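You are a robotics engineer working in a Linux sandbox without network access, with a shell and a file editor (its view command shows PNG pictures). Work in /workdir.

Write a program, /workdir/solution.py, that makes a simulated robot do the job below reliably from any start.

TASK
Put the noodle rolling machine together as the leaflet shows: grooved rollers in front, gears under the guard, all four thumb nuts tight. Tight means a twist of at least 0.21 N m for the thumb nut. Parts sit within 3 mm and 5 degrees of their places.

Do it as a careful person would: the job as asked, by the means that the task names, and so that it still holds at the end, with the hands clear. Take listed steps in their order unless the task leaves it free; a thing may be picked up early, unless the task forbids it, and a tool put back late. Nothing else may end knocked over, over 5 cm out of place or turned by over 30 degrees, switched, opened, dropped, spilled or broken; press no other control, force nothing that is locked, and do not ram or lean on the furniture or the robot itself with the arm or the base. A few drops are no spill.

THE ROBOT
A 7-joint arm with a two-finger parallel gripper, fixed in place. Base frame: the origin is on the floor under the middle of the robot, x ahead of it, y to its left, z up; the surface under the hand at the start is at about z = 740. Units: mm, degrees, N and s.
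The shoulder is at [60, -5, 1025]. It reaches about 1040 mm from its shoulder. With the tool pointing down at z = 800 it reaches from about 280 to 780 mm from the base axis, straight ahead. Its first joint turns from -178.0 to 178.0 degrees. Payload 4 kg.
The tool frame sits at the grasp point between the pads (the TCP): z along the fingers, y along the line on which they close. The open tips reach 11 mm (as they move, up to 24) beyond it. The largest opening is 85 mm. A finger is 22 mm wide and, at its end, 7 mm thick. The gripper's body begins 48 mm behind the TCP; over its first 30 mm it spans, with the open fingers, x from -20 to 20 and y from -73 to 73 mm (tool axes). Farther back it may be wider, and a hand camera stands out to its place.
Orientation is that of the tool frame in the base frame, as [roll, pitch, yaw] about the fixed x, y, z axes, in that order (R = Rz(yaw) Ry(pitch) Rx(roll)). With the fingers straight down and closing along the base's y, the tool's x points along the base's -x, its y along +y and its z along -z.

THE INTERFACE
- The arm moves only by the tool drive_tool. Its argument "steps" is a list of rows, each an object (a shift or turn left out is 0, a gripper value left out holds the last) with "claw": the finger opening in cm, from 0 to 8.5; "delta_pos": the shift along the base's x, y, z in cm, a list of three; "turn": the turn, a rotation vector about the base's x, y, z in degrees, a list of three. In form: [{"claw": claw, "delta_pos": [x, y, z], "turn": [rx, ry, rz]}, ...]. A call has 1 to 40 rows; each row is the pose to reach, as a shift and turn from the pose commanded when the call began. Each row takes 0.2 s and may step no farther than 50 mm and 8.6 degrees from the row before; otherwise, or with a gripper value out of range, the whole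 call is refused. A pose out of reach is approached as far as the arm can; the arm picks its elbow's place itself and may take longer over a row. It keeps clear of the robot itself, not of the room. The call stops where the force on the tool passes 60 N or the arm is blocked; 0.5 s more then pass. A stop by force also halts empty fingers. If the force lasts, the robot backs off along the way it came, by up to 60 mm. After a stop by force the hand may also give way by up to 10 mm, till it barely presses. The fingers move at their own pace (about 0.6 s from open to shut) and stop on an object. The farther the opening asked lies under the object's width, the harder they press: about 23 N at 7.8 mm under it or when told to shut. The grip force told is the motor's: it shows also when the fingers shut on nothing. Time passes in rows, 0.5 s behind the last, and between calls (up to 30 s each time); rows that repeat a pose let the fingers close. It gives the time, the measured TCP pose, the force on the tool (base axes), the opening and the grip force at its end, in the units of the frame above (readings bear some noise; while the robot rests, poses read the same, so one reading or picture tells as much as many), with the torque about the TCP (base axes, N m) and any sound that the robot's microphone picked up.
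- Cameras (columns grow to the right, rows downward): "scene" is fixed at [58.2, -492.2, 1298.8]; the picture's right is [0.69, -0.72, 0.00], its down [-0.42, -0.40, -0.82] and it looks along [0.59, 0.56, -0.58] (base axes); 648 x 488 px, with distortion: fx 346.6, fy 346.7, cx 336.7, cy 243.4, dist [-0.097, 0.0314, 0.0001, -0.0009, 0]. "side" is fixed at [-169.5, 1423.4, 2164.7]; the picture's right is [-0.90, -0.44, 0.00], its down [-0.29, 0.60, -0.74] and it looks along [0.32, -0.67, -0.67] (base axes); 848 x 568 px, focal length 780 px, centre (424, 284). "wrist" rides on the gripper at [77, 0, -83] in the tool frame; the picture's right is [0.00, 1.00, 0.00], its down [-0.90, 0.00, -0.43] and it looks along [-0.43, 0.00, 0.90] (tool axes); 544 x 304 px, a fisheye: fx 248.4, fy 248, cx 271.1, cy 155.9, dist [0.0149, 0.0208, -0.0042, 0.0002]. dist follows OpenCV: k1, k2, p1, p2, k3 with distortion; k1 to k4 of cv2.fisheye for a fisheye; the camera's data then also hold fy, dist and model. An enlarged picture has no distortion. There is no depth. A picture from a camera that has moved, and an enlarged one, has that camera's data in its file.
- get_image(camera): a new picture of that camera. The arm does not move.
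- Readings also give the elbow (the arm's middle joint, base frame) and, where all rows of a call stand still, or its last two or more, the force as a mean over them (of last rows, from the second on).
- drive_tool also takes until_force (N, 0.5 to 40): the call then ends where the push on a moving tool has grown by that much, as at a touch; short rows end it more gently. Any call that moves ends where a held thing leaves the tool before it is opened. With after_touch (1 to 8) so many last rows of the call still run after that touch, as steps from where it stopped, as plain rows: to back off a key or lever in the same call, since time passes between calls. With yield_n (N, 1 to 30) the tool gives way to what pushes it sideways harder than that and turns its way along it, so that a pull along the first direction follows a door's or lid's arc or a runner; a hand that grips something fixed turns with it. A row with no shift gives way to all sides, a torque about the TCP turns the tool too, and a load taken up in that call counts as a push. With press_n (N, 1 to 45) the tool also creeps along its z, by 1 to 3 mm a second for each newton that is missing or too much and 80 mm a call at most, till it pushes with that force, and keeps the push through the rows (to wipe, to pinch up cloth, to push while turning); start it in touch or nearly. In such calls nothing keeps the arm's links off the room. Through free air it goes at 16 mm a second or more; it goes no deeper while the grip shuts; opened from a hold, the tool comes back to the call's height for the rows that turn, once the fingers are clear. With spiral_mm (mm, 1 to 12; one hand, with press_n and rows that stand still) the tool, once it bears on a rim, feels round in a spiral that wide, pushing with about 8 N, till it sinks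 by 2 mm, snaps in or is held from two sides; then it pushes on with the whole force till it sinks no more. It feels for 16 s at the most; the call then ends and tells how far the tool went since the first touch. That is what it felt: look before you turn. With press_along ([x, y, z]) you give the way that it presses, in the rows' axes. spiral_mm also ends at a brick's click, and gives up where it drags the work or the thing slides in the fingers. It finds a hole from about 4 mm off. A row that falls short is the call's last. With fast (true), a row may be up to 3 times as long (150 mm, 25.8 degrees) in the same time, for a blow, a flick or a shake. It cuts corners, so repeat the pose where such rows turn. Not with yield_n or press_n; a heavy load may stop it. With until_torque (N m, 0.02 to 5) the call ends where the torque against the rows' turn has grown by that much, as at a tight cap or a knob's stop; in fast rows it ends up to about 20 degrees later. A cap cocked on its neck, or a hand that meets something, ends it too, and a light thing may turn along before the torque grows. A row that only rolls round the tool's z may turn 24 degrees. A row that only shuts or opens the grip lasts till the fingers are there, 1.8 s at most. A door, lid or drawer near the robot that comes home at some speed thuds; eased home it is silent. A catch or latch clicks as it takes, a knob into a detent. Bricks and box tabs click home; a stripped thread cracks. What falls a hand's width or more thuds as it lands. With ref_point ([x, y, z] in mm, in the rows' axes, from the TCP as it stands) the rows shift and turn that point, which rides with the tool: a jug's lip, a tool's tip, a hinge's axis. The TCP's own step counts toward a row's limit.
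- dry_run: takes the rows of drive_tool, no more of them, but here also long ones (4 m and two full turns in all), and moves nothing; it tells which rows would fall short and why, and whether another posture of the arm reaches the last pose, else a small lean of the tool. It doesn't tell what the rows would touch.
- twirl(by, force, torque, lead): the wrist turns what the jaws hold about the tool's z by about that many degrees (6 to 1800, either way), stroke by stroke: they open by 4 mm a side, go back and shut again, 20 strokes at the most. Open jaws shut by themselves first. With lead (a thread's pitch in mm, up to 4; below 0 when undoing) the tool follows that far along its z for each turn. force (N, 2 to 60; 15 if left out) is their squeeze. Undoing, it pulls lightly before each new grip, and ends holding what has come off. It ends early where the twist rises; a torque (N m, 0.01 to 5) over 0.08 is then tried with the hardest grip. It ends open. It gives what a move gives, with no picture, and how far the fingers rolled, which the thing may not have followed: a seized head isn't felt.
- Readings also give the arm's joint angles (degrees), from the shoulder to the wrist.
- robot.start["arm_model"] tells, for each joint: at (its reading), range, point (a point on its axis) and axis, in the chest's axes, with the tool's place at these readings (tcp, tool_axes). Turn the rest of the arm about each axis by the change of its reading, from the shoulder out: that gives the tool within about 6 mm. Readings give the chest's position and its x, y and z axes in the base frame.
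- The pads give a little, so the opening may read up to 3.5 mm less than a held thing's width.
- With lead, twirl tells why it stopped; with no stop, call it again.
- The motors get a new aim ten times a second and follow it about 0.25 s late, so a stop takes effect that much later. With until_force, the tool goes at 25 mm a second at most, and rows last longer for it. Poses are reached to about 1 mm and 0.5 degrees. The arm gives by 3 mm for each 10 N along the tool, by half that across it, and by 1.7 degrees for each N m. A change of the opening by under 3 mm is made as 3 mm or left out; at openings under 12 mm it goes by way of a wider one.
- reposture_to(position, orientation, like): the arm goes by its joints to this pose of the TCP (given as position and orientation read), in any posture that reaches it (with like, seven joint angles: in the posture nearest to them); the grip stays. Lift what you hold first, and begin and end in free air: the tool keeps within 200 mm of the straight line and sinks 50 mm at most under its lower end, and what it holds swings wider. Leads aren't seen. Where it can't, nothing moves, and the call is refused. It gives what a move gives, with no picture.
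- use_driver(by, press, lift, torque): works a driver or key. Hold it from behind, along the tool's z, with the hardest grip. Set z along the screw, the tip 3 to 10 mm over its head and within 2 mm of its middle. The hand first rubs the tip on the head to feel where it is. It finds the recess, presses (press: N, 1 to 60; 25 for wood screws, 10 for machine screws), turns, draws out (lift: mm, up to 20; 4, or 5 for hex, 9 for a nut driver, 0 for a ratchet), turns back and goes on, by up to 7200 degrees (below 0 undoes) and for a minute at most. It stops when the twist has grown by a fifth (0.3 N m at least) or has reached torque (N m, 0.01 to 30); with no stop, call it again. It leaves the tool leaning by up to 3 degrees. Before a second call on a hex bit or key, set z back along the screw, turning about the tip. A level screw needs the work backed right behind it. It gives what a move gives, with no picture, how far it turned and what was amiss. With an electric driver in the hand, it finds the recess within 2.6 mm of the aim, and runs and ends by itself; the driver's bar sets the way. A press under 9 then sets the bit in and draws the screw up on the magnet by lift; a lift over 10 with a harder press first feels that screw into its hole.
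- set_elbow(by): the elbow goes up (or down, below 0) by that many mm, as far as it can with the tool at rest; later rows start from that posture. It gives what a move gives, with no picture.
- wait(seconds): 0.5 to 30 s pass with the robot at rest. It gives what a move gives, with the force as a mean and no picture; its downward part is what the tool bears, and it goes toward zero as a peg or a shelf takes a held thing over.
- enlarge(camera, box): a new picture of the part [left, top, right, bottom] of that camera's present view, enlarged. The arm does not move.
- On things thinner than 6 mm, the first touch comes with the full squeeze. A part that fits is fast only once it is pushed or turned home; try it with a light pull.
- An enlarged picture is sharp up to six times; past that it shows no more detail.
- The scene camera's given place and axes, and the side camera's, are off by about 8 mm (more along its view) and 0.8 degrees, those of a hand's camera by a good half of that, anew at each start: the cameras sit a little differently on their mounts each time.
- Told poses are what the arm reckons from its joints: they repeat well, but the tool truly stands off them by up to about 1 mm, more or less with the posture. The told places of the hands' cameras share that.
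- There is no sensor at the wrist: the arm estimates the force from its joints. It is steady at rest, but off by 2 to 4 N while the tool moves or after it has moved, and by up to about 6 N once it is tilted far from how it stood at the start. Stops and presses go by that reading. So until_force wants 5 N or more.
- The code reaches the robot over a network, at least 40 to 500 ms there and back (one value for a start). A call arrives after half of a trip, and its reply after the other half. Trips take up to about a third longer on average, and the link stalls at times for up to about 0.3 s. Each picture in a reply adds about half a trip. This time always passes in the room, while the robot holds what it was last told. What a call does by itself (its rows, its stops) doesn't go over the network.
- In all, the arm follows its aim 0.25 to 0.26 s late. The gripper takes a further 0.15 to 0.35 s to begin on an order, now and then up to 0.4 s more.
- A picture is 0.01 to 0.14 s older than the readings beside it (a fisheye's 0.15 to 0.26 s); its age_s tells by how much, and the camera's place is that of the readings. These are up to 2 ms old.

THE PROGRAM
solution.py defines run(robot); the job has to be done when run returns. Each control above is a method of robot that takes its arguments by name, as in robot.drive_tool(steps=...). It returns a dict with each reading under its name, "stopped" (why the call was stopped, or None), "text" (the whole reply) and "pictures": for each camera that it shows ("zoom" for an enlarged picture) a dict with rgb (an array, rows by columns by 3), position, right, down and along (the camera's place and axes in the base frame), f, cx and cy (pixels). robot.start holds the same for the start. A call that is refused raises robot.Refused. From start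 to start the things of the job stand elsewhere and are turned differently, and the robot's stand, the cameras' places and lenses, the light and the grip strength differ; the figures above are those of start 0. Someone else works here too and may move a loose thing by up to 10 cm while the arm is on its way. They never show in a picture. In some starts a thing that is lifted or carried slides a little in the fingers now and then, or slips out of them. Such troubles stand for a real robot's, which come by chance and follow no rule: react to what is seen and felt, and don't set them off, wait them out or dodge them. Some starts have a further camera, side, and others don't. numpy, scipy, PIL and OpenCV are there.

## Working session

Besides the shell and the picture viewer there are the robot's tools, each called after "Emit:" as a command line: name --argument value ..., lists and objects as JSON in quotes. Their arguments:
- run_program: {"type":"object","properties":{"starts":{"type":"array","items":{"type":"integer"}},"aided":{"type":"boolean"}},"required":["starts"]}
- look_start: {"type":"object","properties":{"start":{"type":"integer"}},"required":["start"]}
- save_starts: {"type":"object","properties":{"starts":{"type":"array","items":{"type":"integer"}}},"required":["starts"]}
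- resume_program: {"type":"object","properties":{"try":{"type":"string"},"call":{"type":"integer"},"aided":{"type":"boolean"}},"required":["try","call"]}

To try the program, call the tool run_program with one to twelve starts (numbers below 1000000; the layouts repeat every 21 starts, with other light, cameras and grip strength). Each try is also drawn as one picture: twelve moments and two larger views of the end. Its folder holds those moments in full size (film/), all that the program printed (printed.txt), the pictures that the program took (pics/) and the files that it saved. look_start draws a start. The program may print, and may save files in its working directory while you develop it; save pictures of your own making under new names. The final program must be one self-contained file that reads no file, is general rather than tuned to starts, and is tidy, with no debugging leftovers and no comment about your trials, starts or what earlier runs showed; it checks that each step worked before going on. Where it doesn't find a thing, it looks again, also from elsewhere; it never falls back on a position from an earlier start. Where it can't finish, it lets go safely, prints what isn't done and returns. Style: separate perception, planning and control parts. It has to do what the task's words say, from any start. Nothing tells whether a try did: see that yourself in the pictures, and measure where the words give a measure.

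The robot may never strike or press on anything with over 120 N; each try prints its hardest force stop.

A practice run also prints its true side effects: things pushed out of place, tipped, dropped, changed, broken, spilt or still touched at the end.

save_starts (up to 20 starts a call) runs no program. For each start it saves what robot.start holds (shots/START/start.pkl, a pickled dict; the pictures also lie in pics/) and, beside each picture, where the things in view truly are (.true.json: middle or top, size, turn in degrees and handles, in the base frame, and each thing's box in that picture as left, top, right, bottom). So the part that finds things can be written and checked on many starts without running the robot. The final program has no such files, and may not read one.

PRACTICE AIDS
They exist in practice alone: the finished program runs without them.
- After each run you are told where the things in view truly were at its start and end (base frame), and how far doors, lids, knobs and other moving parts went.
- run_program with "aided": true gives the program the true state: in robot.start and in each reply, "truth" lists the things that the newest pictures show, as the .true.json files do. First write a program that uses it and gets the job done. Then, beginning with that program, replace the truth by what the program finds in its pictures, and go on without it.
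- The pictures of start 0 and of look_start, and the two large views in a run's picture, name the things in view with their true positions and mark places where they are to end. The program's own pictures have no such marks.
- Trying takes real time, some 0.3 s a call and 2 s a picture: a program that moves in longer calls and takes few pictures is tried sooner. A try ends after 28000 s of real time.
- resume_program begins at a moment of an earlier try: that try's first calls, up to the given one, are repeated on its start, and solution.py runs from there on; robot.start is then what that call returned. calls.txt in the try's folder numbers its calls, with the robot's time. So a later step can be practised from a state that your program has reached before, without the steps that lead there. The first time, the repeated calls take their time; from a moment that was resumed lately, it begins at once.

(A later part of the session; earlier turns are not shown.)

```bash
cd /workdir; cat src/d_finding.py src/e_reach.py
```

```text
def camera_pose(picture):
    pose = frame(picture["position"], picture["right"], picture["down"], picture["along"])
    pose[:3, :3] = Rotation.from_matrix(pose[:3, :3]).as_matrix()
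    return pose


def fixed_view(picture):
    """The view of one of the cameras in the room."""
    matrix = np.array([[picture["f"], 0, picture["cx"]], [0, picture["f"], picture["cy"]], [0, 0, 1]])
    rgb = cv2.undistort(picture["rgb"], matrix, np.array(picture.get("dist", np.zeros(5)), float))
    return View(rgb, picture["f"], (picture["cx"], picture["cy"]), camera_pose(picture))


def grid(pose, x, y, step):
    """Points of a level grid in a frame, at the height of that frame."""
    flat = np.mgrid[x[0]:x[1]:step, y[0]:y[1]:step].reshape(2, -1).T
    return apply(pose, np.column_stack([flat, np.zeros(len(flat))]))


def find_base(view):
    """The machine's frame as a far view shows it, or None."""
    spots = grid(shift(z=BENCH_HEIGHT), (-300, 1000), (-900, 900), 7)
    pixels = view.project(spots + PLATE * Z)
    red = cv2.erode(view.paint("red"), np.ones((9, 9)))
    spots = spots[(nearest_pixel(red, pixels) > 0.5) & view.shows(spots)]
    if not len(spots):
        return None
    rests, small = [turn(Z, yaw) @ shift(z=PLATE) for yaw in range(-90, 90, 5)], coarse(BASE, view, spots.mean(0))
    found = sweep(BASE, "red", rests, small, spots, small.vacant(()))
    if found:
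        pose = fit(BASE, found[0][1], [view], found[0][1], (6, 6, 6, 0.7, 0.7, 3))
        if agreement(BASE, pose, [view]) > 0.55:
            return pose
    return None


def bench_gain(views, machine):
    """The gain for each colour that gives the bench round the base its standard colour."""
    spots = grid(machine @ shift(z=-PLATE), (-200, 150), (-260, 260), 6)
    colours = [nearest_pixel(view.rgb, view.project(spots[view.shows(spots, [(BASE, machine)])])) for view in views]
    return BENCH_COLOUR / np.median(np.vstack(colours), axis=0)


def calibrate(views, machine, spread):
    """The machine's frame and the correction of the hand camera's pose that make views of the base agree."""
    sightings = []
    for view in views:
        seen = fit(BASE, machine, [view], machine, (spread, spread, spread, 0.6, 0.6, 1.0))
        seen = fine_fit([(BASE, seen)], [view], seen, (3, 3, 3, 0.6, 0.6, 0.6)) @ seen
        if agreement(BASE, seen, [view]) > 0.5:
            tracing = Tracing(BASE, seen, view, (), 2.5)
            slopes, weights = tracing.slopes(seen), weigh(tracing, 2.5)[1]
            doubt = np.linalg.inv((slopes.T * weights) @ slopes) + np.diag([0.15, 0.15, 0.15, 0.05, 0.05, 0.05]) ** 2
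            sightings.append((view.pose, seen, np.linalg.cholesky(np.linalg.inv(doubt)).T))

    def mismatch(change):
        pose, correction = machine @ twist(change[:6]), twist(change[6:])
        errors = [root @ untwist(inverse(seen) @ camera @ inverse(correction) @ inverse(camera) @ pose)
                  for camera, seen, root in sightings]
        return np.concatenate(errors + [change[6:] / [8, 8, 8, 1, 1, 1], pose[:2, 2] / 0.002,
                                        [(pose[2, 3] - BENCH_HEIGHT - PLATE) / 1.0]])

    if len(sightings) < 4:
        return None
    solution = least_squares(mismatch, np.zeros(12), loss="soft_l1", f_scale=1.5)
    print('calib', len(sightings), len(views), np.round(solution.x, 2), 'rms', np.sqrt(np.mean(solution.fun ** 2)).round(2))  # DEV
    return machine @ twist(solution.x[:6]), twist(solution.x[6:])


def bench_limits(views, machine):
    """The ranges of x and y, in the machine's frame, that the bench top spans."""
    xs, ys = np.arange(-400, 600, 5), np.arange(-900, 900, 5)
    spots = grid(machine @ shift(z=-PLATE), (-400, 600), (-900, 900), 5)
    wood = sum(nearest_pixel(view.paint("wood"), view.project(spots)) * view.contains(view.project(spots)) for view in views)
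    wood = cv2.morphologyEx((wood.reshape(len(xs), -1) > 0.7).astype(np.uint8), cv2.MORPH_OPEN, np.ones((3, 3)))
    _, labels, stats, _ = cv2.connectedComponentsWithStats(wood)
    top = labels == 1 + stats[1:, cv2.CC_STAT_AREA].argmax()
    return xs[top.sum(1) > 25][[0, -1]], ys[top.sum(0) > 20][[0, -1]]


def find_leaflet(views, machine):
    """The pose of the leaflet's board, which leans behind the base."""
    lean = turn(Y, 29)
    rim = np.vstack([np.linspace((0, -1, 0), (0, 1, 0), 24)] + [np.linspace((0, s, 0), (0, s, 1), 12) for s in SIGNS])
    inner, outer = (apply(lean, rim * [0, 210 - inset, 100] + [0, 0, inset]) for inset in (5, -5))
    spots = grid(machine @ shift(z=-PLATE), (120, 280), (-120, 120), 3)
    best = (-np.inf, None)
    for yaw in range(-8, 9):
        rest, merit = frame((0, 0, 0), *(machine @ turn(Z, yaw))[:3, :3].T), 0
        for view, (points, colour) in itertools.product(views, ((inner, "pale"), (outer, "wood"))):
            pixels = view.project(spots[:, None] + apply(rest, points))
            merit = merit + ((nearest_pixel(view.paint(colour), pixels) - 0.5) * view.contains(pixels)).sum(1)
        best = max(best, (merit.max(), moved(rest, spots[merit.argmax()])), key=lambda item: item[0])
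    return fit(LEAFLET, best[1] @ lean, views, best[1], (4, 4, 0.7, 0.1, 1, 1))


def level_frame(pose):
    """The upright frame at a pose's origin that is turned as the pose is."""
    return shift(*place_of(pose)) @ turn(Z, bearing(pose[:3, 0]))


def sightings(kind, pose, views, others):
    """The three views at most that show most of a thing."""
    shares = [view.shows(skin_in_sight(kind.shape, pose, view.eye, 40)[0], others).mean() for view in views]
    return [views[k] for k in np.argsort(shares)[::-1][:3] if shares[k] > max(0.3, 0.6 * max(shares))]


def likeness(kind, pose, views, others):
    """The agreement of a thing with the views, with extra weight on what tells it from its like."""
    merit = agreement(kind.shape, pose, views, others)
    if kind.telltale is not None:
        support = np.concatenate([edge_support(kind.telltale, pose, view, others) for view in views])
        merit *= 0.6 + 0.4 * (support.mean() if len(support) > 10 else 0.5)
    return merit


def refit(kind, pose, views, others, play=1.0):
    """The refined pose of a resting thing, and its likeness."""
    pose = fit(kind.shape, pose, views, level_frame(pose), play * np.array(kind.play), others)
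    return pose, likeness(kind, pose, views, others)


def search(kind, rests, views, area, others, count):
    """Up to so many things of a kind, found in an area (a level frame and its ranges of x and y)."""
    shape, guesses = kind.shape, []
    for view in views:
        view = coarse(shape, view, place_of(area[0]))
        grain, vacant = view.grain(place_of(area[0])), view.vacant(others)
        spots = grid(*area, 2 * grain)
        mask = cv2.morphologyEx((view.paint(kind.colour) > 0.5) * vacant, cv2.MORPH_OPEN, np.ones((3, 3)))
        reach = 2 * int((75 if kind is RACK else 0.15 * shape.radius + 4) / grain) + 1
        pixels = view.project(spots + Z * apply(rests[0], shape.middle)[2] * 1.5)
        spots = spots[(nearest_pixel(cv2.dilate(mask, np.ones((reach, reach))), pixels) > 0) & view.contains(pixels)]
        yaws = spaced(0, kind.period, np.degrees(4.5 * grain / shape.radius))
        turned = [turn(Z, yaw) @ rest for rest in rests for yaw in (yaws[:1] if kind is NUT and abs(rest[2, 2]) > 0.99 else yaws)]
        if len(spots):
            guesses += sweep(shape, kind.colour, turned, view, spots, vacant)
    tried, found = [], []
    for merit, pose in sorted(guesses, key=lambda item: -item[0]):
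        if merit < 0.75 or len(tried) >= 2 * count + 5:
            break
        if all(shape.distance(apply(inverse(old) @ pose, shape.sketch)).max() > 0.1 * shape.radius + 2 for old in tried):
            tried.append(pose)
            seen_in = sightings(kind, pose, views, others)
            if seen_in:
                found.append(refit(kind, pose, seen_in, others))
    things = []
    for pose, merit in sorted(found, key=lambda item: -item[1]):
        crowded = kind not in (RACK, STAND) and clearance(shape, pose, list(others) + [thing.body for thing in things], 0.0) < -4
        apart = all(np.linalg.norm(thing.middle - apply(pose, shape.middle)) > 15 for thing in things)
        DEBUG.append((kind.name, merit, len(things) < count, crowded or not apart, pose))  # DEV
        if merit > 0.45 and apart and not crowded and len(things) < count:
            things.append(Thing(kind, pose))
    return things
DEBUG = []  # DEV


class Scene:
    """What is known of the bench: the machine, the fixtures and the parts."""

    def __init__(self, machine):
        self.machine, self.parts, self.holders = machine, [], []
        self.limits = np.array([[-300, 340], [-650, 650]])
        self.leaflet, self.unseen = None, [((140, 400), (-350, 300), (0, 290)), ((-300, 400), (-700, 700), (0, 100))]

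    @property
    def bench(self):
        return level_frame(self.machine) @ shift(z=-PLATE)

    def bodies(self, *without):
        """Everything that stands on the bench, as (shape, pose) pairs."""
        things = [thing.body for thing in self.parts + self.holders if thing not in without]
        return [(BASE, self.machine)] + [(LEAFLET, self.leaflet)] * (self.leaflet is not None) + things

    def obstacles(self, *without):
        """Everything that the hand must keep clear of, but for the bench top."""
        room = [(WALL, self.bench @ shift(self.limits[0, 1])), ROBOT_STAND]
        return self.bodies(*without) + room + [(block_of_room(*box), self.machine) for box in self.unseen]

    def surroundings(self, *without):
        return self.obstacles(*without) + [(BENCH, self.bench)]

    def drop_risk(self, points):
        """How bad it is to lose a part at these points: high up, over the machine, or near the bench's edge."""
        local = apply(inverse(self.bench), points)
        inside = np.minimum(local[:, :2] - self.limits[:, 0], self.limits[:, 1] - local[:, :2]).min(1)
        beside = np.max(np.abs(local[:, :2]) - [75, 95], axis=1)
        return 20 * rise(inside, 90, 0) + 3 * rise(beside, 30, 0) + local[:, 2] / 60

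    def assembly(self, *without):
        return [(BASE, self.machine)] + [part.body for part in self.parts if part.fitted and part not in without]

    def loose(self, kind=None):
        return [part for part in self.parts if not part.fitted and kind in (None, part.kind)]

    def missing(self, kind):
        return kind.count - sum(thing.kind is kind for thing in self.parts + self.holders)

    def chart(self, views):
        """Finds the bench's edges and the leaflet in views from above."""
        self.limits, self.leaflet = np.array(bench_limits(views, self.machine)), find_leaflet(views, self.machine)
        self.unseen = []

    def find_missing(self, views, area=None, fallen=False):
        """Searches the views for all things that have no known place."""
        area = area or (self.bench, *self.limits)
        for kind in PARTS[:7] + [RACK, STAND] + PARTS[7:]:
            if self.missing(kind):
                rests = sum(kind.rests, []) if fallen or kind is WHEEL else kind.rests[0]
                found = search(kind, rests, views, area, self.bodies(), self.missing(kind))
                (self.parts if kind in PARTS else self.holders).extend(found)

    def verify(self, views):
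        """Forgets the loose parts that views of their places don't show there."""
        for part in self.loose():
            others = self.bodies(part)
            points = apply(part.pose, part.kind.shape.sketch)
            seen_in = [view for view in views if view.shows(points, others).mean() > 0.7][:3]
            if seen_in and likeness(part.kind, part.pose, seen_in, others) < 0.4:
                part.pose, merit = refit(part.kind, part.pose, seen_in, others)
                if merit < 0.45:
                    note('  gone', part.kind.name, part.middle, merit)  # DEV
                    self.parts.remove(part)

    def local_correction(self, view, near, hidden_by):
        """The small motion that takes the assembly to where a close view shows it."""
        pivot = shift(*near) @ turn(Z, bearing(self.machine[:3, 0]))
        coarse_view = view.shrunk(int(np.clip(0.25 / view.grain(near) + 0.5, 1, 3)))
        return fine_fit(self.assembly(), [coarse_view], pivot, (0.6, 0.6, 0.3, 0.03, 0.03, 0.12), hidden_by,
                        reaches=(8, 6, 4, 3, 2.5))


def knurl_angle(view, pose):
    """How far a thumb nut is turned, within the angle between two ridges of its knurl."""
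    angles = np.radians(bearing(view.eye - place_of(pose)) + np.arange(-51.5, 51.5, 0.5))
    radii = np.linspace(13, 15, 12)[:, None]
    rim = np.stack(np.broadcast_arrays(radii * np.cos(angles), radii * np.sin(angles), NUT_TOP - 0.5), -1)
    shade = cv2.remap(view.tone.mean(2), view.project(rim + place_of(pose)).astype(np.float32), None, cv2.INTER_LINEAR).min(0)
    shade = shade - np.polyval(np.polyfit(angles, shade, 2), angles)
    return np.degrees(np.angle(shade @ np.exp(1j * KNURL_RIDGES * angles))) / KNURL_RIDGES


# ======================================================================================
# Planning: reach, paths and viewpoints
# ======================================================================================

SHOULDER = np.array([60.0, 0.0, 1025.0])
UPPER_ARM, FOREARM, WRIST_TO_TCP = 420.8, 314.4, 309.5
OUTWARD = frame((0, 0, 0), X, -Y, -Z)


def corner_angle(a, b, opposite):
    return math.acos(max(-1.0, min(1.0, (a * a + b * b - opposite ** 2) / (2 * a * b))))


class Posture:
    """How the arm, elbow up, reaches a tool pose."""

    def __init__(self, tool):
        self.wrist = place_of(tool) - WRIST_TO_TCP * tool[:3, 2]
        offset = self.wrist - SHOULDER
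        self.stretch, self.radius = math.hypot(*offset), math.hypot(*offset[:2])
        azimuth, slope = math.atan2(offset[1], offset[0]), math.atan2(self.radius, offset[2])
        upper = slope - corner_angle(UPPER_ARM, self.stretch, FOREARM)
        fore = slope + corner_angle(FOREARM, self.stretch, UPPER_ARM)
        out = np.array([math.cos(azimuth), math.sin(azimuth), 0.0])
        self.elbow = SHOULDER + UPPER_ARM * (math.sin(upper) * out + math.cos(upper) * Z)
        local = np.array([math.cos(fore) * out - math.sin(fore) * Z, (-out[1], out[0], 0.0),
                          math.sin(fore) * out + math.cos(fore) * Z]) @ tool[:3, :3]
        self.joints = np.degrees([azimuth, upper, 0.0, fore - upper, -math.atan2(local[1, 2], local[0, 2]),
                                  math.acos(min(local[2, 2], 1.0)), math.atan2(local[2, 1], local[2, 0])])

    def strain(self):
        """0 for an easy pose, 1 at the limit of a joint or of the reach."""
        swing, bend, roll = np.abs(self.joints[4:])
        limits = [(self.stretch, 660, 722), (self.radius, 230, 150), (self.stretch, 330, 265), (bend, 100, 114),
                  (bend, 35, 15), (swing, 70, 125), (roll, 120, 165), (self.joints[1], 14, 4)]
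        return max(0.0, *((value - easy) / (limit - easy) for value, easy, limit in limits))

    def links(self):
        """Points on the middle lines of the upper arm and the forearm."""
        return np.vstack([np.linspace(self.elbow, end, 6) for end in (self.wrist, (self.elbow + SHOULDER) / 2)])


def stance_of(tool, roll=None):
    """A pose as its offset from the shoulder, two leans, and a twist that is unwound as the last joint is."""
    offset = place_of(tool) - SHOULDER
    local = turn(Z, -bearing(offset)) @ tool
    lean = unit(np.cross(local[:3, 2], Z)) * angle_between(-Z, local[:3, 2])
    roll = Posture(tool).joints[6] if roll is None else roll
    spin = roll + wrap(bearing((turn(lean, -1.0) @ local)[:3, 0]) - roll)
    return np.r_[offset, lean[:2], spin]


def pose_of(stance):
    return (shift(*SHOULDER + stance[:3]) @ turn(Z, bearing(stance)) @ turn([*stance[3:5], 0], 1.0)
            @ turn(Z, stance[5]) @ OUTWARD)


def home_pose(tool):
    """A pose high in free air, in the direction of a given one."""
    return pose_of(np.r_[400 * heading(np.clip(bearing(stance_of(tool)), -45, 45)) + 95 * Z, 0, 0, 0])


def stances_through(corners):
    """Stances on the straight ways between some, about a finger's width apart."""
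    legs = [corners[:1]]
    for a, b in zip(corners, corners[1:]):
        turning = np.linalg.norm((b - a)[3:5]) + abs(b[5] + bearing(b) - a[5] - bearing(a))
        legs.append(np.linspace(a, b, int(np.ceil(max(np.linalg.norm((b - a)[:3]), 3 * turning) / 22)) + 1)[1:])
    return np.vstack(legs)


def routes(first, last):
    """Ways from one stance to another: low and then up, or up, across and down."""
    def placed(stance, height, radius=np.inf):
        scale = min(1.0, radius / np.hypot(*stance[:2]))
        return np.r_[scale * stance[:2], max(height, stance[2]), stance[3:]]

    span = np.linalg.norm((last - first)[:2])
    for lift, short in itertools.product((0, 30, 70), (130, 200)):
        if span > short and last[2] > first[2] + lift:
            below = np.r_[last[:2] + (first - last)[:2] * short / span, first[2] + lift, last[3:]]
            yield [first, placed(first, below[2]), below, placed(below, last[2]), last]
    for lift, radius in itertools.product((-300, -40, 0, 40, 90, 150, 230, 320), (1000, 650, 520, 400)):
        height = max(first[2], last[2]) + lift
        a, b = placed(first, height, radius), placed(last, height, radius)
        middle = (a + b) / 2
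        middle[:2] = unit(middle[:2]) * (np.hypot(*a[:2]) + np.hypot(*b[:2])) / 2
        for step, via in itertools.product((30, 1000), ([], [middle])):
            up, down = (placed(end, min(height, end[2] + step)) for end in (first, last))
            yield [first, up, a, *via, b, down, last]


def open_room(poses, cloud, obstacles, enough):
    """The least room, roughly, that a cloud of points in the tool frame and the arm keep over the poses."""
    points = np.vstack([apply(pose, cloud) for pose in poses])
    links = np.vstack([Posture(pose).links() for pose in poses])
    for shape, there in obstacles:
        enough = shape.nearest(apply(inverse(there), points), enough)
        if shape is not ROBOT_STAND[0]:
            enough = shape.nearest(apply(inverse(there), links), enough + 55) - 55
    return enough


def hand_cloud(opening):
    return np.vstack([hand_shape(round(opening)).sketch, WRIST.sketch])


def way_out(tool, direction, cloud, obstacles, least=0.0):
    """The pose after a straight retreat into free air, or as far as the reach allows."""
    best = tool
    for distance in np.arange(10, 200, 10):
        pose = moved(tool, distance * direction)
        if Posture(pose).stretch > max(724, Posture(tool).stretch):
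            break
        best = pose
        if distance >= least and open_room([pose], cloud, obstacles, 24.0) >= 24.0:
            break
    return best


def plan_path(start, roll, goal, cloud, obstacles, risk):
    """The cheapest route that keeps clear of the obstacles; the risk adds to the cost of its points."""
    wanted = min(open_room([pose], cloud, obstacles, 30.0) for pose in (start, goal)) - 2
    longest, steepest = max(722, Posture(start).stretch + 1), min(4, Posture(start).joints[1] - 1)
    ways = [stances_through(corners) for corners in routes(stance_of(start, roll), stance_of(goal))]
    costs = [len(way) + np.abs(np.diff(way[:, :3], axis=0)).sum() / 1000 + risk(SHOULDER + way[:, :3]).sum() for way in ways]
    best = (-np.inf, None)
    for k in np.unique(np.round(costs, 3), return_index=True)[1]:
        poses = [start] + [pose_of(stance) for stance in ways[k][1:-1]] + [goal]
        if all(250 < posture.stretch < longest and posture.joints[1] > steepest for posture in map(Posture, poses)):
            room = open_room(poses, cloud, obstacles, 30.0)
            if room >= wanted:
                return poses
            best = max(best, (room, poses), key=lambda item: item[0])
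    return best[1] if best[0] > min(wanted - 3, 8) else None


def viewpoint(mount, point, distance, side, slant, aim):
    """The tool pose whose camera looks at a point from a side (a bearing), slanted from the vertical.

    The line of sight makes the angle aim with the fingers.
    """
    tool = turn(Z, side) @ turn(Y, slant - aim) @ OUTWARD
    eye = point + distance * (turn(Z, side) @ turn(Y, slant))[:3, 2]
    return moved(tool, eye - apply(tool, place_of(mount)))


def best_viewpoint(mount, point, options, cloud, obstacles):
    """The cheapest reachable and clear one of (cost, distance, side, slant, aim)."""
    tools = [(cost, viewpoint(mount, point, *option)) for cost, *option in options]
    rated = [(cost + Posture(tool).strain(), tool) for cost, tool in tools if Posture(tool).strain() < 0.95]
    for _, tool in sorted(rated, key=lambda item: item[0]):
        if open_room([tool], cloud, obstacles, 25.0) >= 25.0:
            return tool
    return None
```

```bash
cd /workdir; cat src/g_arm.py src/h_job.py
```

```text
# ======================================================================================
# Control: the arm and its cameras
# ======================================================================================

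class Setback(Exception):
    """A step didn't go as planned; the job looks again and tries anew."""


def straight(start, goal, step=10.0):
    """Poses on the straight way between two poses."""
    rotation = untwist(goal @ inverse(start))[3:]
    count = int(max(gap(start, goal)[0], 3 * np.linalg.norm(rotation)) / step) + 2
    return [between_poses(start, goal, part) for part in np.linspace(0, 1, count)]


def between_poses(a, b, part):
    pose = turn(untwist(b @ inverse(a))[3:], part) @ a
    pose[:3, 3] = a[:3, 3] + part * (b[:3, 3] - a[:3, 3])
    return pose


def paced(poses, speed):
    """One pose for each row along a path, starting and ending gently; the speed is in mm a row."""
    steps = [max(distance / speed, angle / min(8.0, speed / 2)) for distance, angle in map(gap, poses, poses[1:])]
    run = np.r_[0.0, np.cumsum(steps)]
    ramp = max(1.0, speed / 12)
    for count in itertools.count(1):
        shares = np.minimum(1.0, np.minimum(np.arange(1, count + 1), np.arange(count, 0, -1)) / ramp)
        if shares.sum() >= run[-1]:
            break
    places = np.interp(np.cumsum(shares) * run[-1] / shares.sum(), run + 1e-9 * np.arange(len(run)), np.arange(len(run)))
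    legs = np.minimum(places.astype(int), len(poses) - 2)
    return [between_poses(poses[leg], poses[leg + 1], place - leg) for leg, place in zip(legs, places)]


class Arm:
    """Moves the tool to poses in the base frame."""

    def __init__(self, robot):
        self.robot, self.reply = robot, robot.start

    @property
    def tool(self):
        pose = shift(*self.reply["position"])
        pose[:3, :3] = Rotation.from_euler("xyz", self.reply["orientation"], degrees=True).as_matrix()
        return pose

    @property
    def opening(self):
        return float(np.clip(self.reply["gripper_width"], 0, 85))

    @property
    def roll(self):
        return self.reply["joint angles"][6]

    @property
    def drift(self):
        """How far the joints are from the posture with the elbow up."""
        return np.abs(self.reply["joint angles"] - Posture(self.tool).joints).max()

    @property
    def force(self):
        return np.array(self.reply["force"])

    def drive(self, poses, opening=None, **options):
        """Runs one row for each pose; tells whether all were run."""
        before = self.tool
        for first in range(0, len(poses), 40):
            rows = [{"delta_pos": list((place_of(pose) - place_of(before)) / 10),
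                     "turn": list(np.round(untwist(pose @ inverse(before))[3:], 4))} for pose in poses[first:first + 40]]
            if opening is not None:
                rows[0]["claw"] = float(np.clip(opening, 0, 85)) / 10
            self.reply = self.robot.drive_tool(steps=rows, **options)
            if self.reply["stopped"]:
                return False
            before = poses[first + len(rows) - 1]
        return True

    def follow(self, path, speed=44.0, **options):
        return self.drive(paced(path, speed) + [path[-1]] * 2, **options) and max(gap(self.tool, path[-1])) < 4

    def line(self, goal, speed=30.0, **options):
        return self.follow(straight(self.tool, goal), speed, **options)

    def slide(self, by, speed, **options):
        """Shifts the tool without turning it."""
        count, tool = int(np.ceil(np.linalg.norm(by) / speed)), self.tool
        return self.drive([moved(tool, by * min(1.0, row / max(count, 1))) for row in range(1, count + 2)], **options)

    def aim(self, goal, point):
        """Goes to a pose nearby, and corrects until a point that rides with the tool is where that pose puts it."""
        self.line(goal, 12.0)
        for _ in range(2):
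            if gap(self.tool, goal)[1] > 0.27:
                self.line(goal, 12.0)
        for _ in range(4):
            error = apply(goal, point) - apply(self.tool, point)
            if np.linalg.norm(error) > 0.42:
                self.slide(error, 2.0)

    def feel_in(self, way):
        """Feels round for the hole while pressing lightly along a way."""
        self.drive([self.tool] * 3, press_n=8, spiral_mm=3, press_along=list(way))

    def set_opening(self, opening):
        self.drive([self.tool] * 3, opening)

    def raise_elbow(self):
        self.reply = self.robot.set_elbow(by=150)

    def reposture(self):
        self.reply = self.robot.reposture_to(position=self.reply["position"], orientation=self.reply["orientation"],
                                             like=Posture(self.tool).joints.tolist())


class HandCamera:
    """Takes enlarged pictures with the camera on the wrist."""

    def __init__(self, arm):
        self.arm, self.lens = arm, arm.reply["pictures"]["wrist"]
        self.mount, self.gain = inverse(arm.tool) @ camera_pose(self.lens), 1.0

    def pixel(self, direction):
        matrix = np.array([[self.lens["f"], 0, self.lens["cx"]], [0, self.lens["fy"], self.lens["cy"]], [0, 0, 1]])
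        flat = np.array([[direction[:2] / max(direction[2], 1e-3)]])
        return cv2.fisheye.distortPoints(flat, matrix, np.array(self.lens["dist"], float))[0, 0]

    def picture(self, point, radius):
        """A view of what lies within a radius of a point."""
        tool = self.arm.tool
        direction = apply(inverse(tool @ self.mount), point)
        half = max(self.lens["f"] * np.arctan2(radius, np.linalg.norm(direction)), 24)
        size = np.array(self.lens["rgb"].shape[1::-1])
        middle = np.clip(self.pixel(direction), 20, size - 20)
        box = np.r_[np.maximum(middle - half, 0), np.minimum(middle + half, size)]
        zoom = self.arm.robot.enlarge(camera="wrist", box=[int(edge) for edge in box])["pictures"]["zoom"]
        return View(zoom["rgb"], zoom["f"], (zoom["cx"], zoom["cy"]), tool @ self.mount,
                    [(hand_shape(round(self.arm.opening)), tool)], self.gain)


# ======================================================================================
# Control: the job
# ======================================================================================

CALIBRATION_VIEWS = [(135, 45, 330), (100, 10, 260), (60, 45, 380), (20, 20, 300), (-20, 0, 380), (-60, 40, 280),
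                     (-100, 15, 400), (-135, 45, 320)]
SURVEY_POINTS = [(-110, -450), (230, -450), (230, -150), (-110, -150), (-110, 150), (230, 150), (230, 450), (-110, 450)]
NUT_TORQUE, THREAD_PITCH = 0.3, 1.25


class Job:
    """Looks, picks and places until the machine is together."""

    def __init__(self, robot):
        self.arm = Arm(robot)
        self.camera = HandCamera(self.arm)
        self.scene, self.seats = None, seats_of_leaflet()
        self.held, self.hold = None, None

    # ---- moving through free air ----

    def cloud(self):
        points = hand_cloud(self.arm.opening)
        return np.vstack([points, apply(self.hold, self.held.part.kind.shape.sketch)]) if self.held else points

    def surroundings(self):
        return self.scene.surroundings(*([self.held.part] if self.held else []))

    def check_grip(self):
        if self.held and self.arm.opening < max(self.held.grasp.width - 6, 0.3):
            raise Setback(f"the {self.held.part.kind.name} slipped out of the fingers")

    def must(self, arrived, what):
        self.check_grip()
        if not arrived:
            raise Setback(f"{what}: {self.arm.reply['stopped']}")

    def cross(self, goal):
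        risk = self.scene.drop_risk if self.held else lambda points: 3 * rise(points[:, 2], BENCH_HEIGHT + 150, BENCH_HEIGHT + 110)
        path = plan_path(self.arm.tool, self.arm.roll, goal, self.cloud(), self.surroundings(), risk)
        if path is None:
            raise Setback("no free path")
        self.must(self.arm.follow(path, 30.0 if self.held else 44.0), "stopped on the way")

    def go_home(self):
        self.cross(home_pose(self.arm.tool))
        if self.arm.drift > 15:
            self.arm.reposture()

    def travel(self, goal):
        """Goes to a pose in free air, and raises the elbow, which drifts aside on the way."""
        self.cross(goal)
        if self.arm.drift > 15:
            self.arm.raise_elbow()
        if self.arm.drift > 60:
            self.go_home()
            self.cross(goal)

    def withdraw(self, direction, least=0.0):
        goal = way_out(self.arm.tool, direction, self.cloud(), self.surroundings(), least)
        by = place_of(goal) - place_of(self.arm.tool)
        self.must(self.arm.drive(paced(straight(self.arm.tool, moved(self.arm.tool, by)), 20.0) + [goal]), "stopped while withdrawing")

    # ---- looking ----

    def view_from(self, point, radius, options):
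        tool = best_viewpoint(self.camera.mount, point, options, self.cloud(), self.surroundings())
        if tool is None:
            return []
        self.travel(tool)
        return [self.camera.picture(point, radius)]

    def view_from_above(self, point, radius, distance, side=0):
        sides = bearing(point - SHOULDER) + side
        return self.view_from(point, radius, [(abs(slant) / 10 + abs(turned) / 40 + more / 50, distance + more, sides + turned, slant, 18)
                                              for slant in range(-45, 31, 5) for turned in both_ways(30, 60) for more in (0, 100)])

    def measure_base(self):
        """Finds the base, and calibrates the hand camera on it."""
        self.scene = Scene(find_base(fixed_view(self.arm.reply["pictures"]["scene"])))
        middle, views = apply(self.scene.machine, (0, -10, 40)), []
        self.go_home()
        for side, slant, distance in CALIBRATION_VIEWS:
            side += bearing(middle - SHOULDER)
            views += self.view_from(middle, 165, [(less / 20 + more / 60 + abs(turned) / 20, distance + more, side + turned, slant - less, 25)
                                                  for less in (0, 10, 20, 30) for more in (0, 50, 100) for turned in both_ways(15)])
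        self.camera.gain = bench_gain(views, self.scene.machine)
        for view in views:
            view.gain = self.camera.gain
        for spread in (10, 4):
            self.scene.machine, correction = calibrate(views, self.scene.machine, spread)
            self.camera.mount = self.camera.mount @ correction
            for view in views:
                view.pose = view.pose @ correction

    def survey(self):
        views = []
        for x, y in SURVEY_POINTS:
            views += self.view_from_above(apply(self.scene.bench, (x, y, 0)), 275, 540)
        self.scene.chart(views)
        self.scene.find_missing(views)
        dump('survey', views, self.scene.bodies())  # DEV

    def observe(self, part):
        """Measures a loose part anew from where the hand is; tells whether it lies as was thought."""
        view = self.camera.picture(part.middle, part.kind.shape.radius + 12)
        pose, merit = refit(part.kind, part.pose, [view], self.scene.bodies(part))
        note('  see', part.kind.name, '%.2f' % merit, untwist(inverse(part.pose) @ pose))  # DEV
        dump('see', [view], [(part.kind.shape, pose)])  # DEV
        if merit < 0.5:
            raise Setback(f"the {part.kind.name} isn't where it was")
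        part.pose = pose

    def measure_hold(self):
        """Measures how the held part sits in the fingers."""
        kind, tool = self.held.part.kind, self.arm.tool
        view = self.camera.picture(apply(tool @ self.hold, kind.shape.middle), kind.shape.radius + 5)
        pose = fit(kind.shape, tool @ self.hold, [view], tool, (1.5, 0.5, 1.0, 0.5, 1.5, 0.5))
        merit = agreement(kind.shape, pose, [view])
        note('  hold %.2f' % merit, untwist(inverse(tool) @ pose @ inverse(self.hold)), 'width', self.arm.opening, 'F', self.arm.force)  # DEV
        dump('hold', [view], [(kind.shape, pose)])  # DEV
        self.hold = inverse(tool) @ pose

    def machine_near(self, seat):
        """The machine's frame as the hand camera shows it round a seat."""
        scene, target = self.scene, place_of(self.scene.machine @ seat.pose)
        hidden_by = [(self.held.part.kind.shape, self.arm.tool @ self.hold)] + [part.body for part in scene.loose() if part is not self.held.part]
        if seat.guide is None:
            view = self.camera.picture((target + place_of(scene.machine)) / 2 + 20 * Z, 150)
            correction = scene.local_correction(view, target, hidden_by)
            dump('machine', [view], [(s, correction @ p) for s, p in scene.assembly()])  # DEV
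            machine = correction @ scene.machine
        else:
            guide = seat.guide.part
            view = self.camera.picture(target + 15 * Z, 70)
            pivot = shift(*target) @ turn(Z, bearing(scene.machine[:3, 0]))
            pose = fine_fit([guide.body], [view], pivot, (0.7, 0.7, 0.3, 0.03, 0.03, 0.2), hidden_by + scene.assembly(guide), reaches=(8, 6, 4, 3, 2.5)) @ guide.pose
            dump('machine', [view], [(guide.kind.shape, pose)])  # DEV
            machine = pose @ inverse(seat.guide.nominal(scene.machine, pose))
        note('  machine', untwist(inverse(scene.machine @ shift(*place_of(seat.pose))) @ machine @ shift(*place_of(seat.pose))))  # DEV
        return machine

    def inspect(self, seat, part):
        """Measures a part in its seat; tells whether it sits within its tolerance."""
        scene, others = self.scene, self.scene.bodies(part)
        nominal = scene.machine @ seat.nominal(scene.machine, part.pose)
        view = self.camera.picture(apply(nominal, part.kind.shape.middle), part.kind.shape.radius + 25)
        spread = np.array(part.kind.play) * [0.4, 0.4, 0, 0, 0, 0.3] + [0, 0, 0.1, 0.03, 0.03, 0]
        pose = fit(part.kind.shape, nominal, [view], level_frame(nominal), spread, others)
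        merit = agreement(part.kind.shape, pose, [view], others)
        note('  inspect %.2f' % merit, untwist(inverse(nominal) @ pose))  # DEV
        dump('inspect', [view], [(part.kind.shape, pose)], others)  # DEV
        part.pose = pose
        return merit > 0.45

    # ---- handling ----

    def pick(self, move):
        arm, part = self.arm, move.part
        arm.set_opening(move.opening)
        tool = part.pose @ move.grasp.tool
        self.travel(way_out(tool, -tool[:3, 2], self.cloud(), self.surroundings(), 80))
        self.observe(part)
        tool = part.pose @ move.grasp.tool
        self.must(arm.line(tool @ shift(z=-45), 20.0), "stopped while reaching")
        self.must(arm.slide(place_of(tool) - place_of(arm.tool), 5.0, until_force=8), "touched something while reaching")
        note('  at grasp', untwist(inverse(tool) @ arm.tool))  # DEV
        arm.set_opening(0)
        note('  closed', arm.opening, arm.reply['gripper_force'], untwist(inverse(tool) @ arm.tool), arm.force)  # DEV
        if abs(arm.opening - move.grasp.width + 1.5) > 3.5:
            arm.set_opening(move.opening)
            raise Setback(f"the grasp on the {part.kind.name} failed")
        miss = place_of(inverse(arm.tool) @ tool) * [1, 0, 1]
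        self.held, self.hold = move, shift(*miss) @ inverse(move.grasp.tool)
        self.withdraw(Z, 20)

    def release(self, opening):
        self.held.part.pose = self.arm.tool @ self.hold
        self.arm.set_opening(opening)
        self.held = None

    def push_along(self, way, goal, beyond, speed, force):
        """Slides along a way to so far beyond a pose, or till it is blocked; gives what is left to that pose."""
        def left():
            return (place_of(goal) - place_of(self.arm.tool)) @ way

        if left() + beyond > 0.3:
            self.arm.slide((left() + beyond) * way, speed, until_force=force)
        note('    push left %.1f' % left(), 'off', (inverse(goal) @ self.arm.tool)[:3, 3], 'F', self.arm.force, self.arm.reply['stopped'])  # DEV
        self.check_grip()
        return left()

    def set_down(self, goal):
        arm, width = self.arm, self.held.grasp.width
        self.travel(way_out(goal @ inverse(self.hold), Z, self.cloud(), self.surroundings(), 30))
        self.measure_hold()
        tool = goal @ inverse(self.hold)
        arm.line(moved(tool, 10 * Z), 15.0)
        self.push_along(-Z, tool, 1.5, 1.5, 6)
        self.release(width + 14)
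        self.withdraw(-arm.tool[:3, 2], 40)

    def enter(self, move):
        """Brings the held part into its seat as far as the hand takes it."""
        arm, seat = self.arm, move.seat
        way = self.scene.machine[:3, :3] @ seat.way
        before = moved(move.goal @ inverse(self.hold), -(seat.travel + 10) * way)
        self.travel(way_out(before, Z, self.cloud(), self.surroundings()))
        self.measure_hold()
        goal = self.machine_near(seat) @ inverse(self.scene.machine) @ move.goal
        tool = goal @ inverse(self.hold)
        if abs(way[2]) < 0.5:
            arm.line(moved(tool, -(seat.travel + 10) * way), 15.0)
        arm.aim(moved(tool, -(seat.travel + 3) * way), place_of(self.hold))
        note('  aimed', untwist(inverse(moved(goal, -(seat.travel + 3) * way)) @ arm.tool @ self.hold))  # DEV
        beyond = 0.0 if seat.kind is WHEEL else 2.5
        for _ in range(3):
            if self.push_along(way, tool, beyond, 1.5, 7) < 3.0:
                return
            arm.feel_in(way)
            note('    felt', [l for l in arm.reply['text'].splitlines() if 'went' in l or 'stopped' in l])  # DEV
        raise Setback(f"the {seat.name} doesn't go in")

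    def tighten(self):
        arm = self.arm
        for _ in range(6):
            arm.reply = arm.robot.twirl(by=1800, force=15, torque=NUT_TORQUE, lead=THREAD_PITCH)
            note('  twirl', apply(inverse(self.scene.machine), place_of(arm.tool)), {k: v for k, v in arm.reply.items() if k not in ('text', 'truth', 'pictures', 'chest axes', 'chest position', 'elbow', 'position')}, arm.reply['text'][:300] if _ == 0 else '')  # DEV
            if arm.reply["stopped"]:
                break

    def install(self, move):
        seat, part = move.seat, move.part
        self.enter(move)
        if seat.kind is NUT:
            self.tighten()
        self.release(move.grasp.width + (4 if seat.kind is FEED_TABLE else 8))
        part.pose = self.scene.machine @ seat.nominal(self.scene.machine, part.pose)
        self.withdraw(-self.arm.tool[:3, 2], 60)
        if not self.inspect(seat, part):
            raise Setback(f"the {seat.name} isn't seen in its place")
        seat.part, part.fitted = part, True

    def fill(self, seat):
        while seat.part is None:
            move = plan_move(self.scene, seat, self.seats)
            if move is None:
                raise Setback(f"no way is found to fetch the {seat.name}")
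            note(seat.name, '<-', move.part.kind.name, 'seat' if move.seat else 'bench', 'w', move.grasp.width, move.opening, 'lean %.0f' % angle_between((move.part.pose @ move.grasp.tool)[:3, 2], -Z), 't', self.arm.reply['time_s'])  # DEV
            self.pick(move)
            if move.seat:
                self.install(move)
            else:
                self.set_down(move.goal)
```

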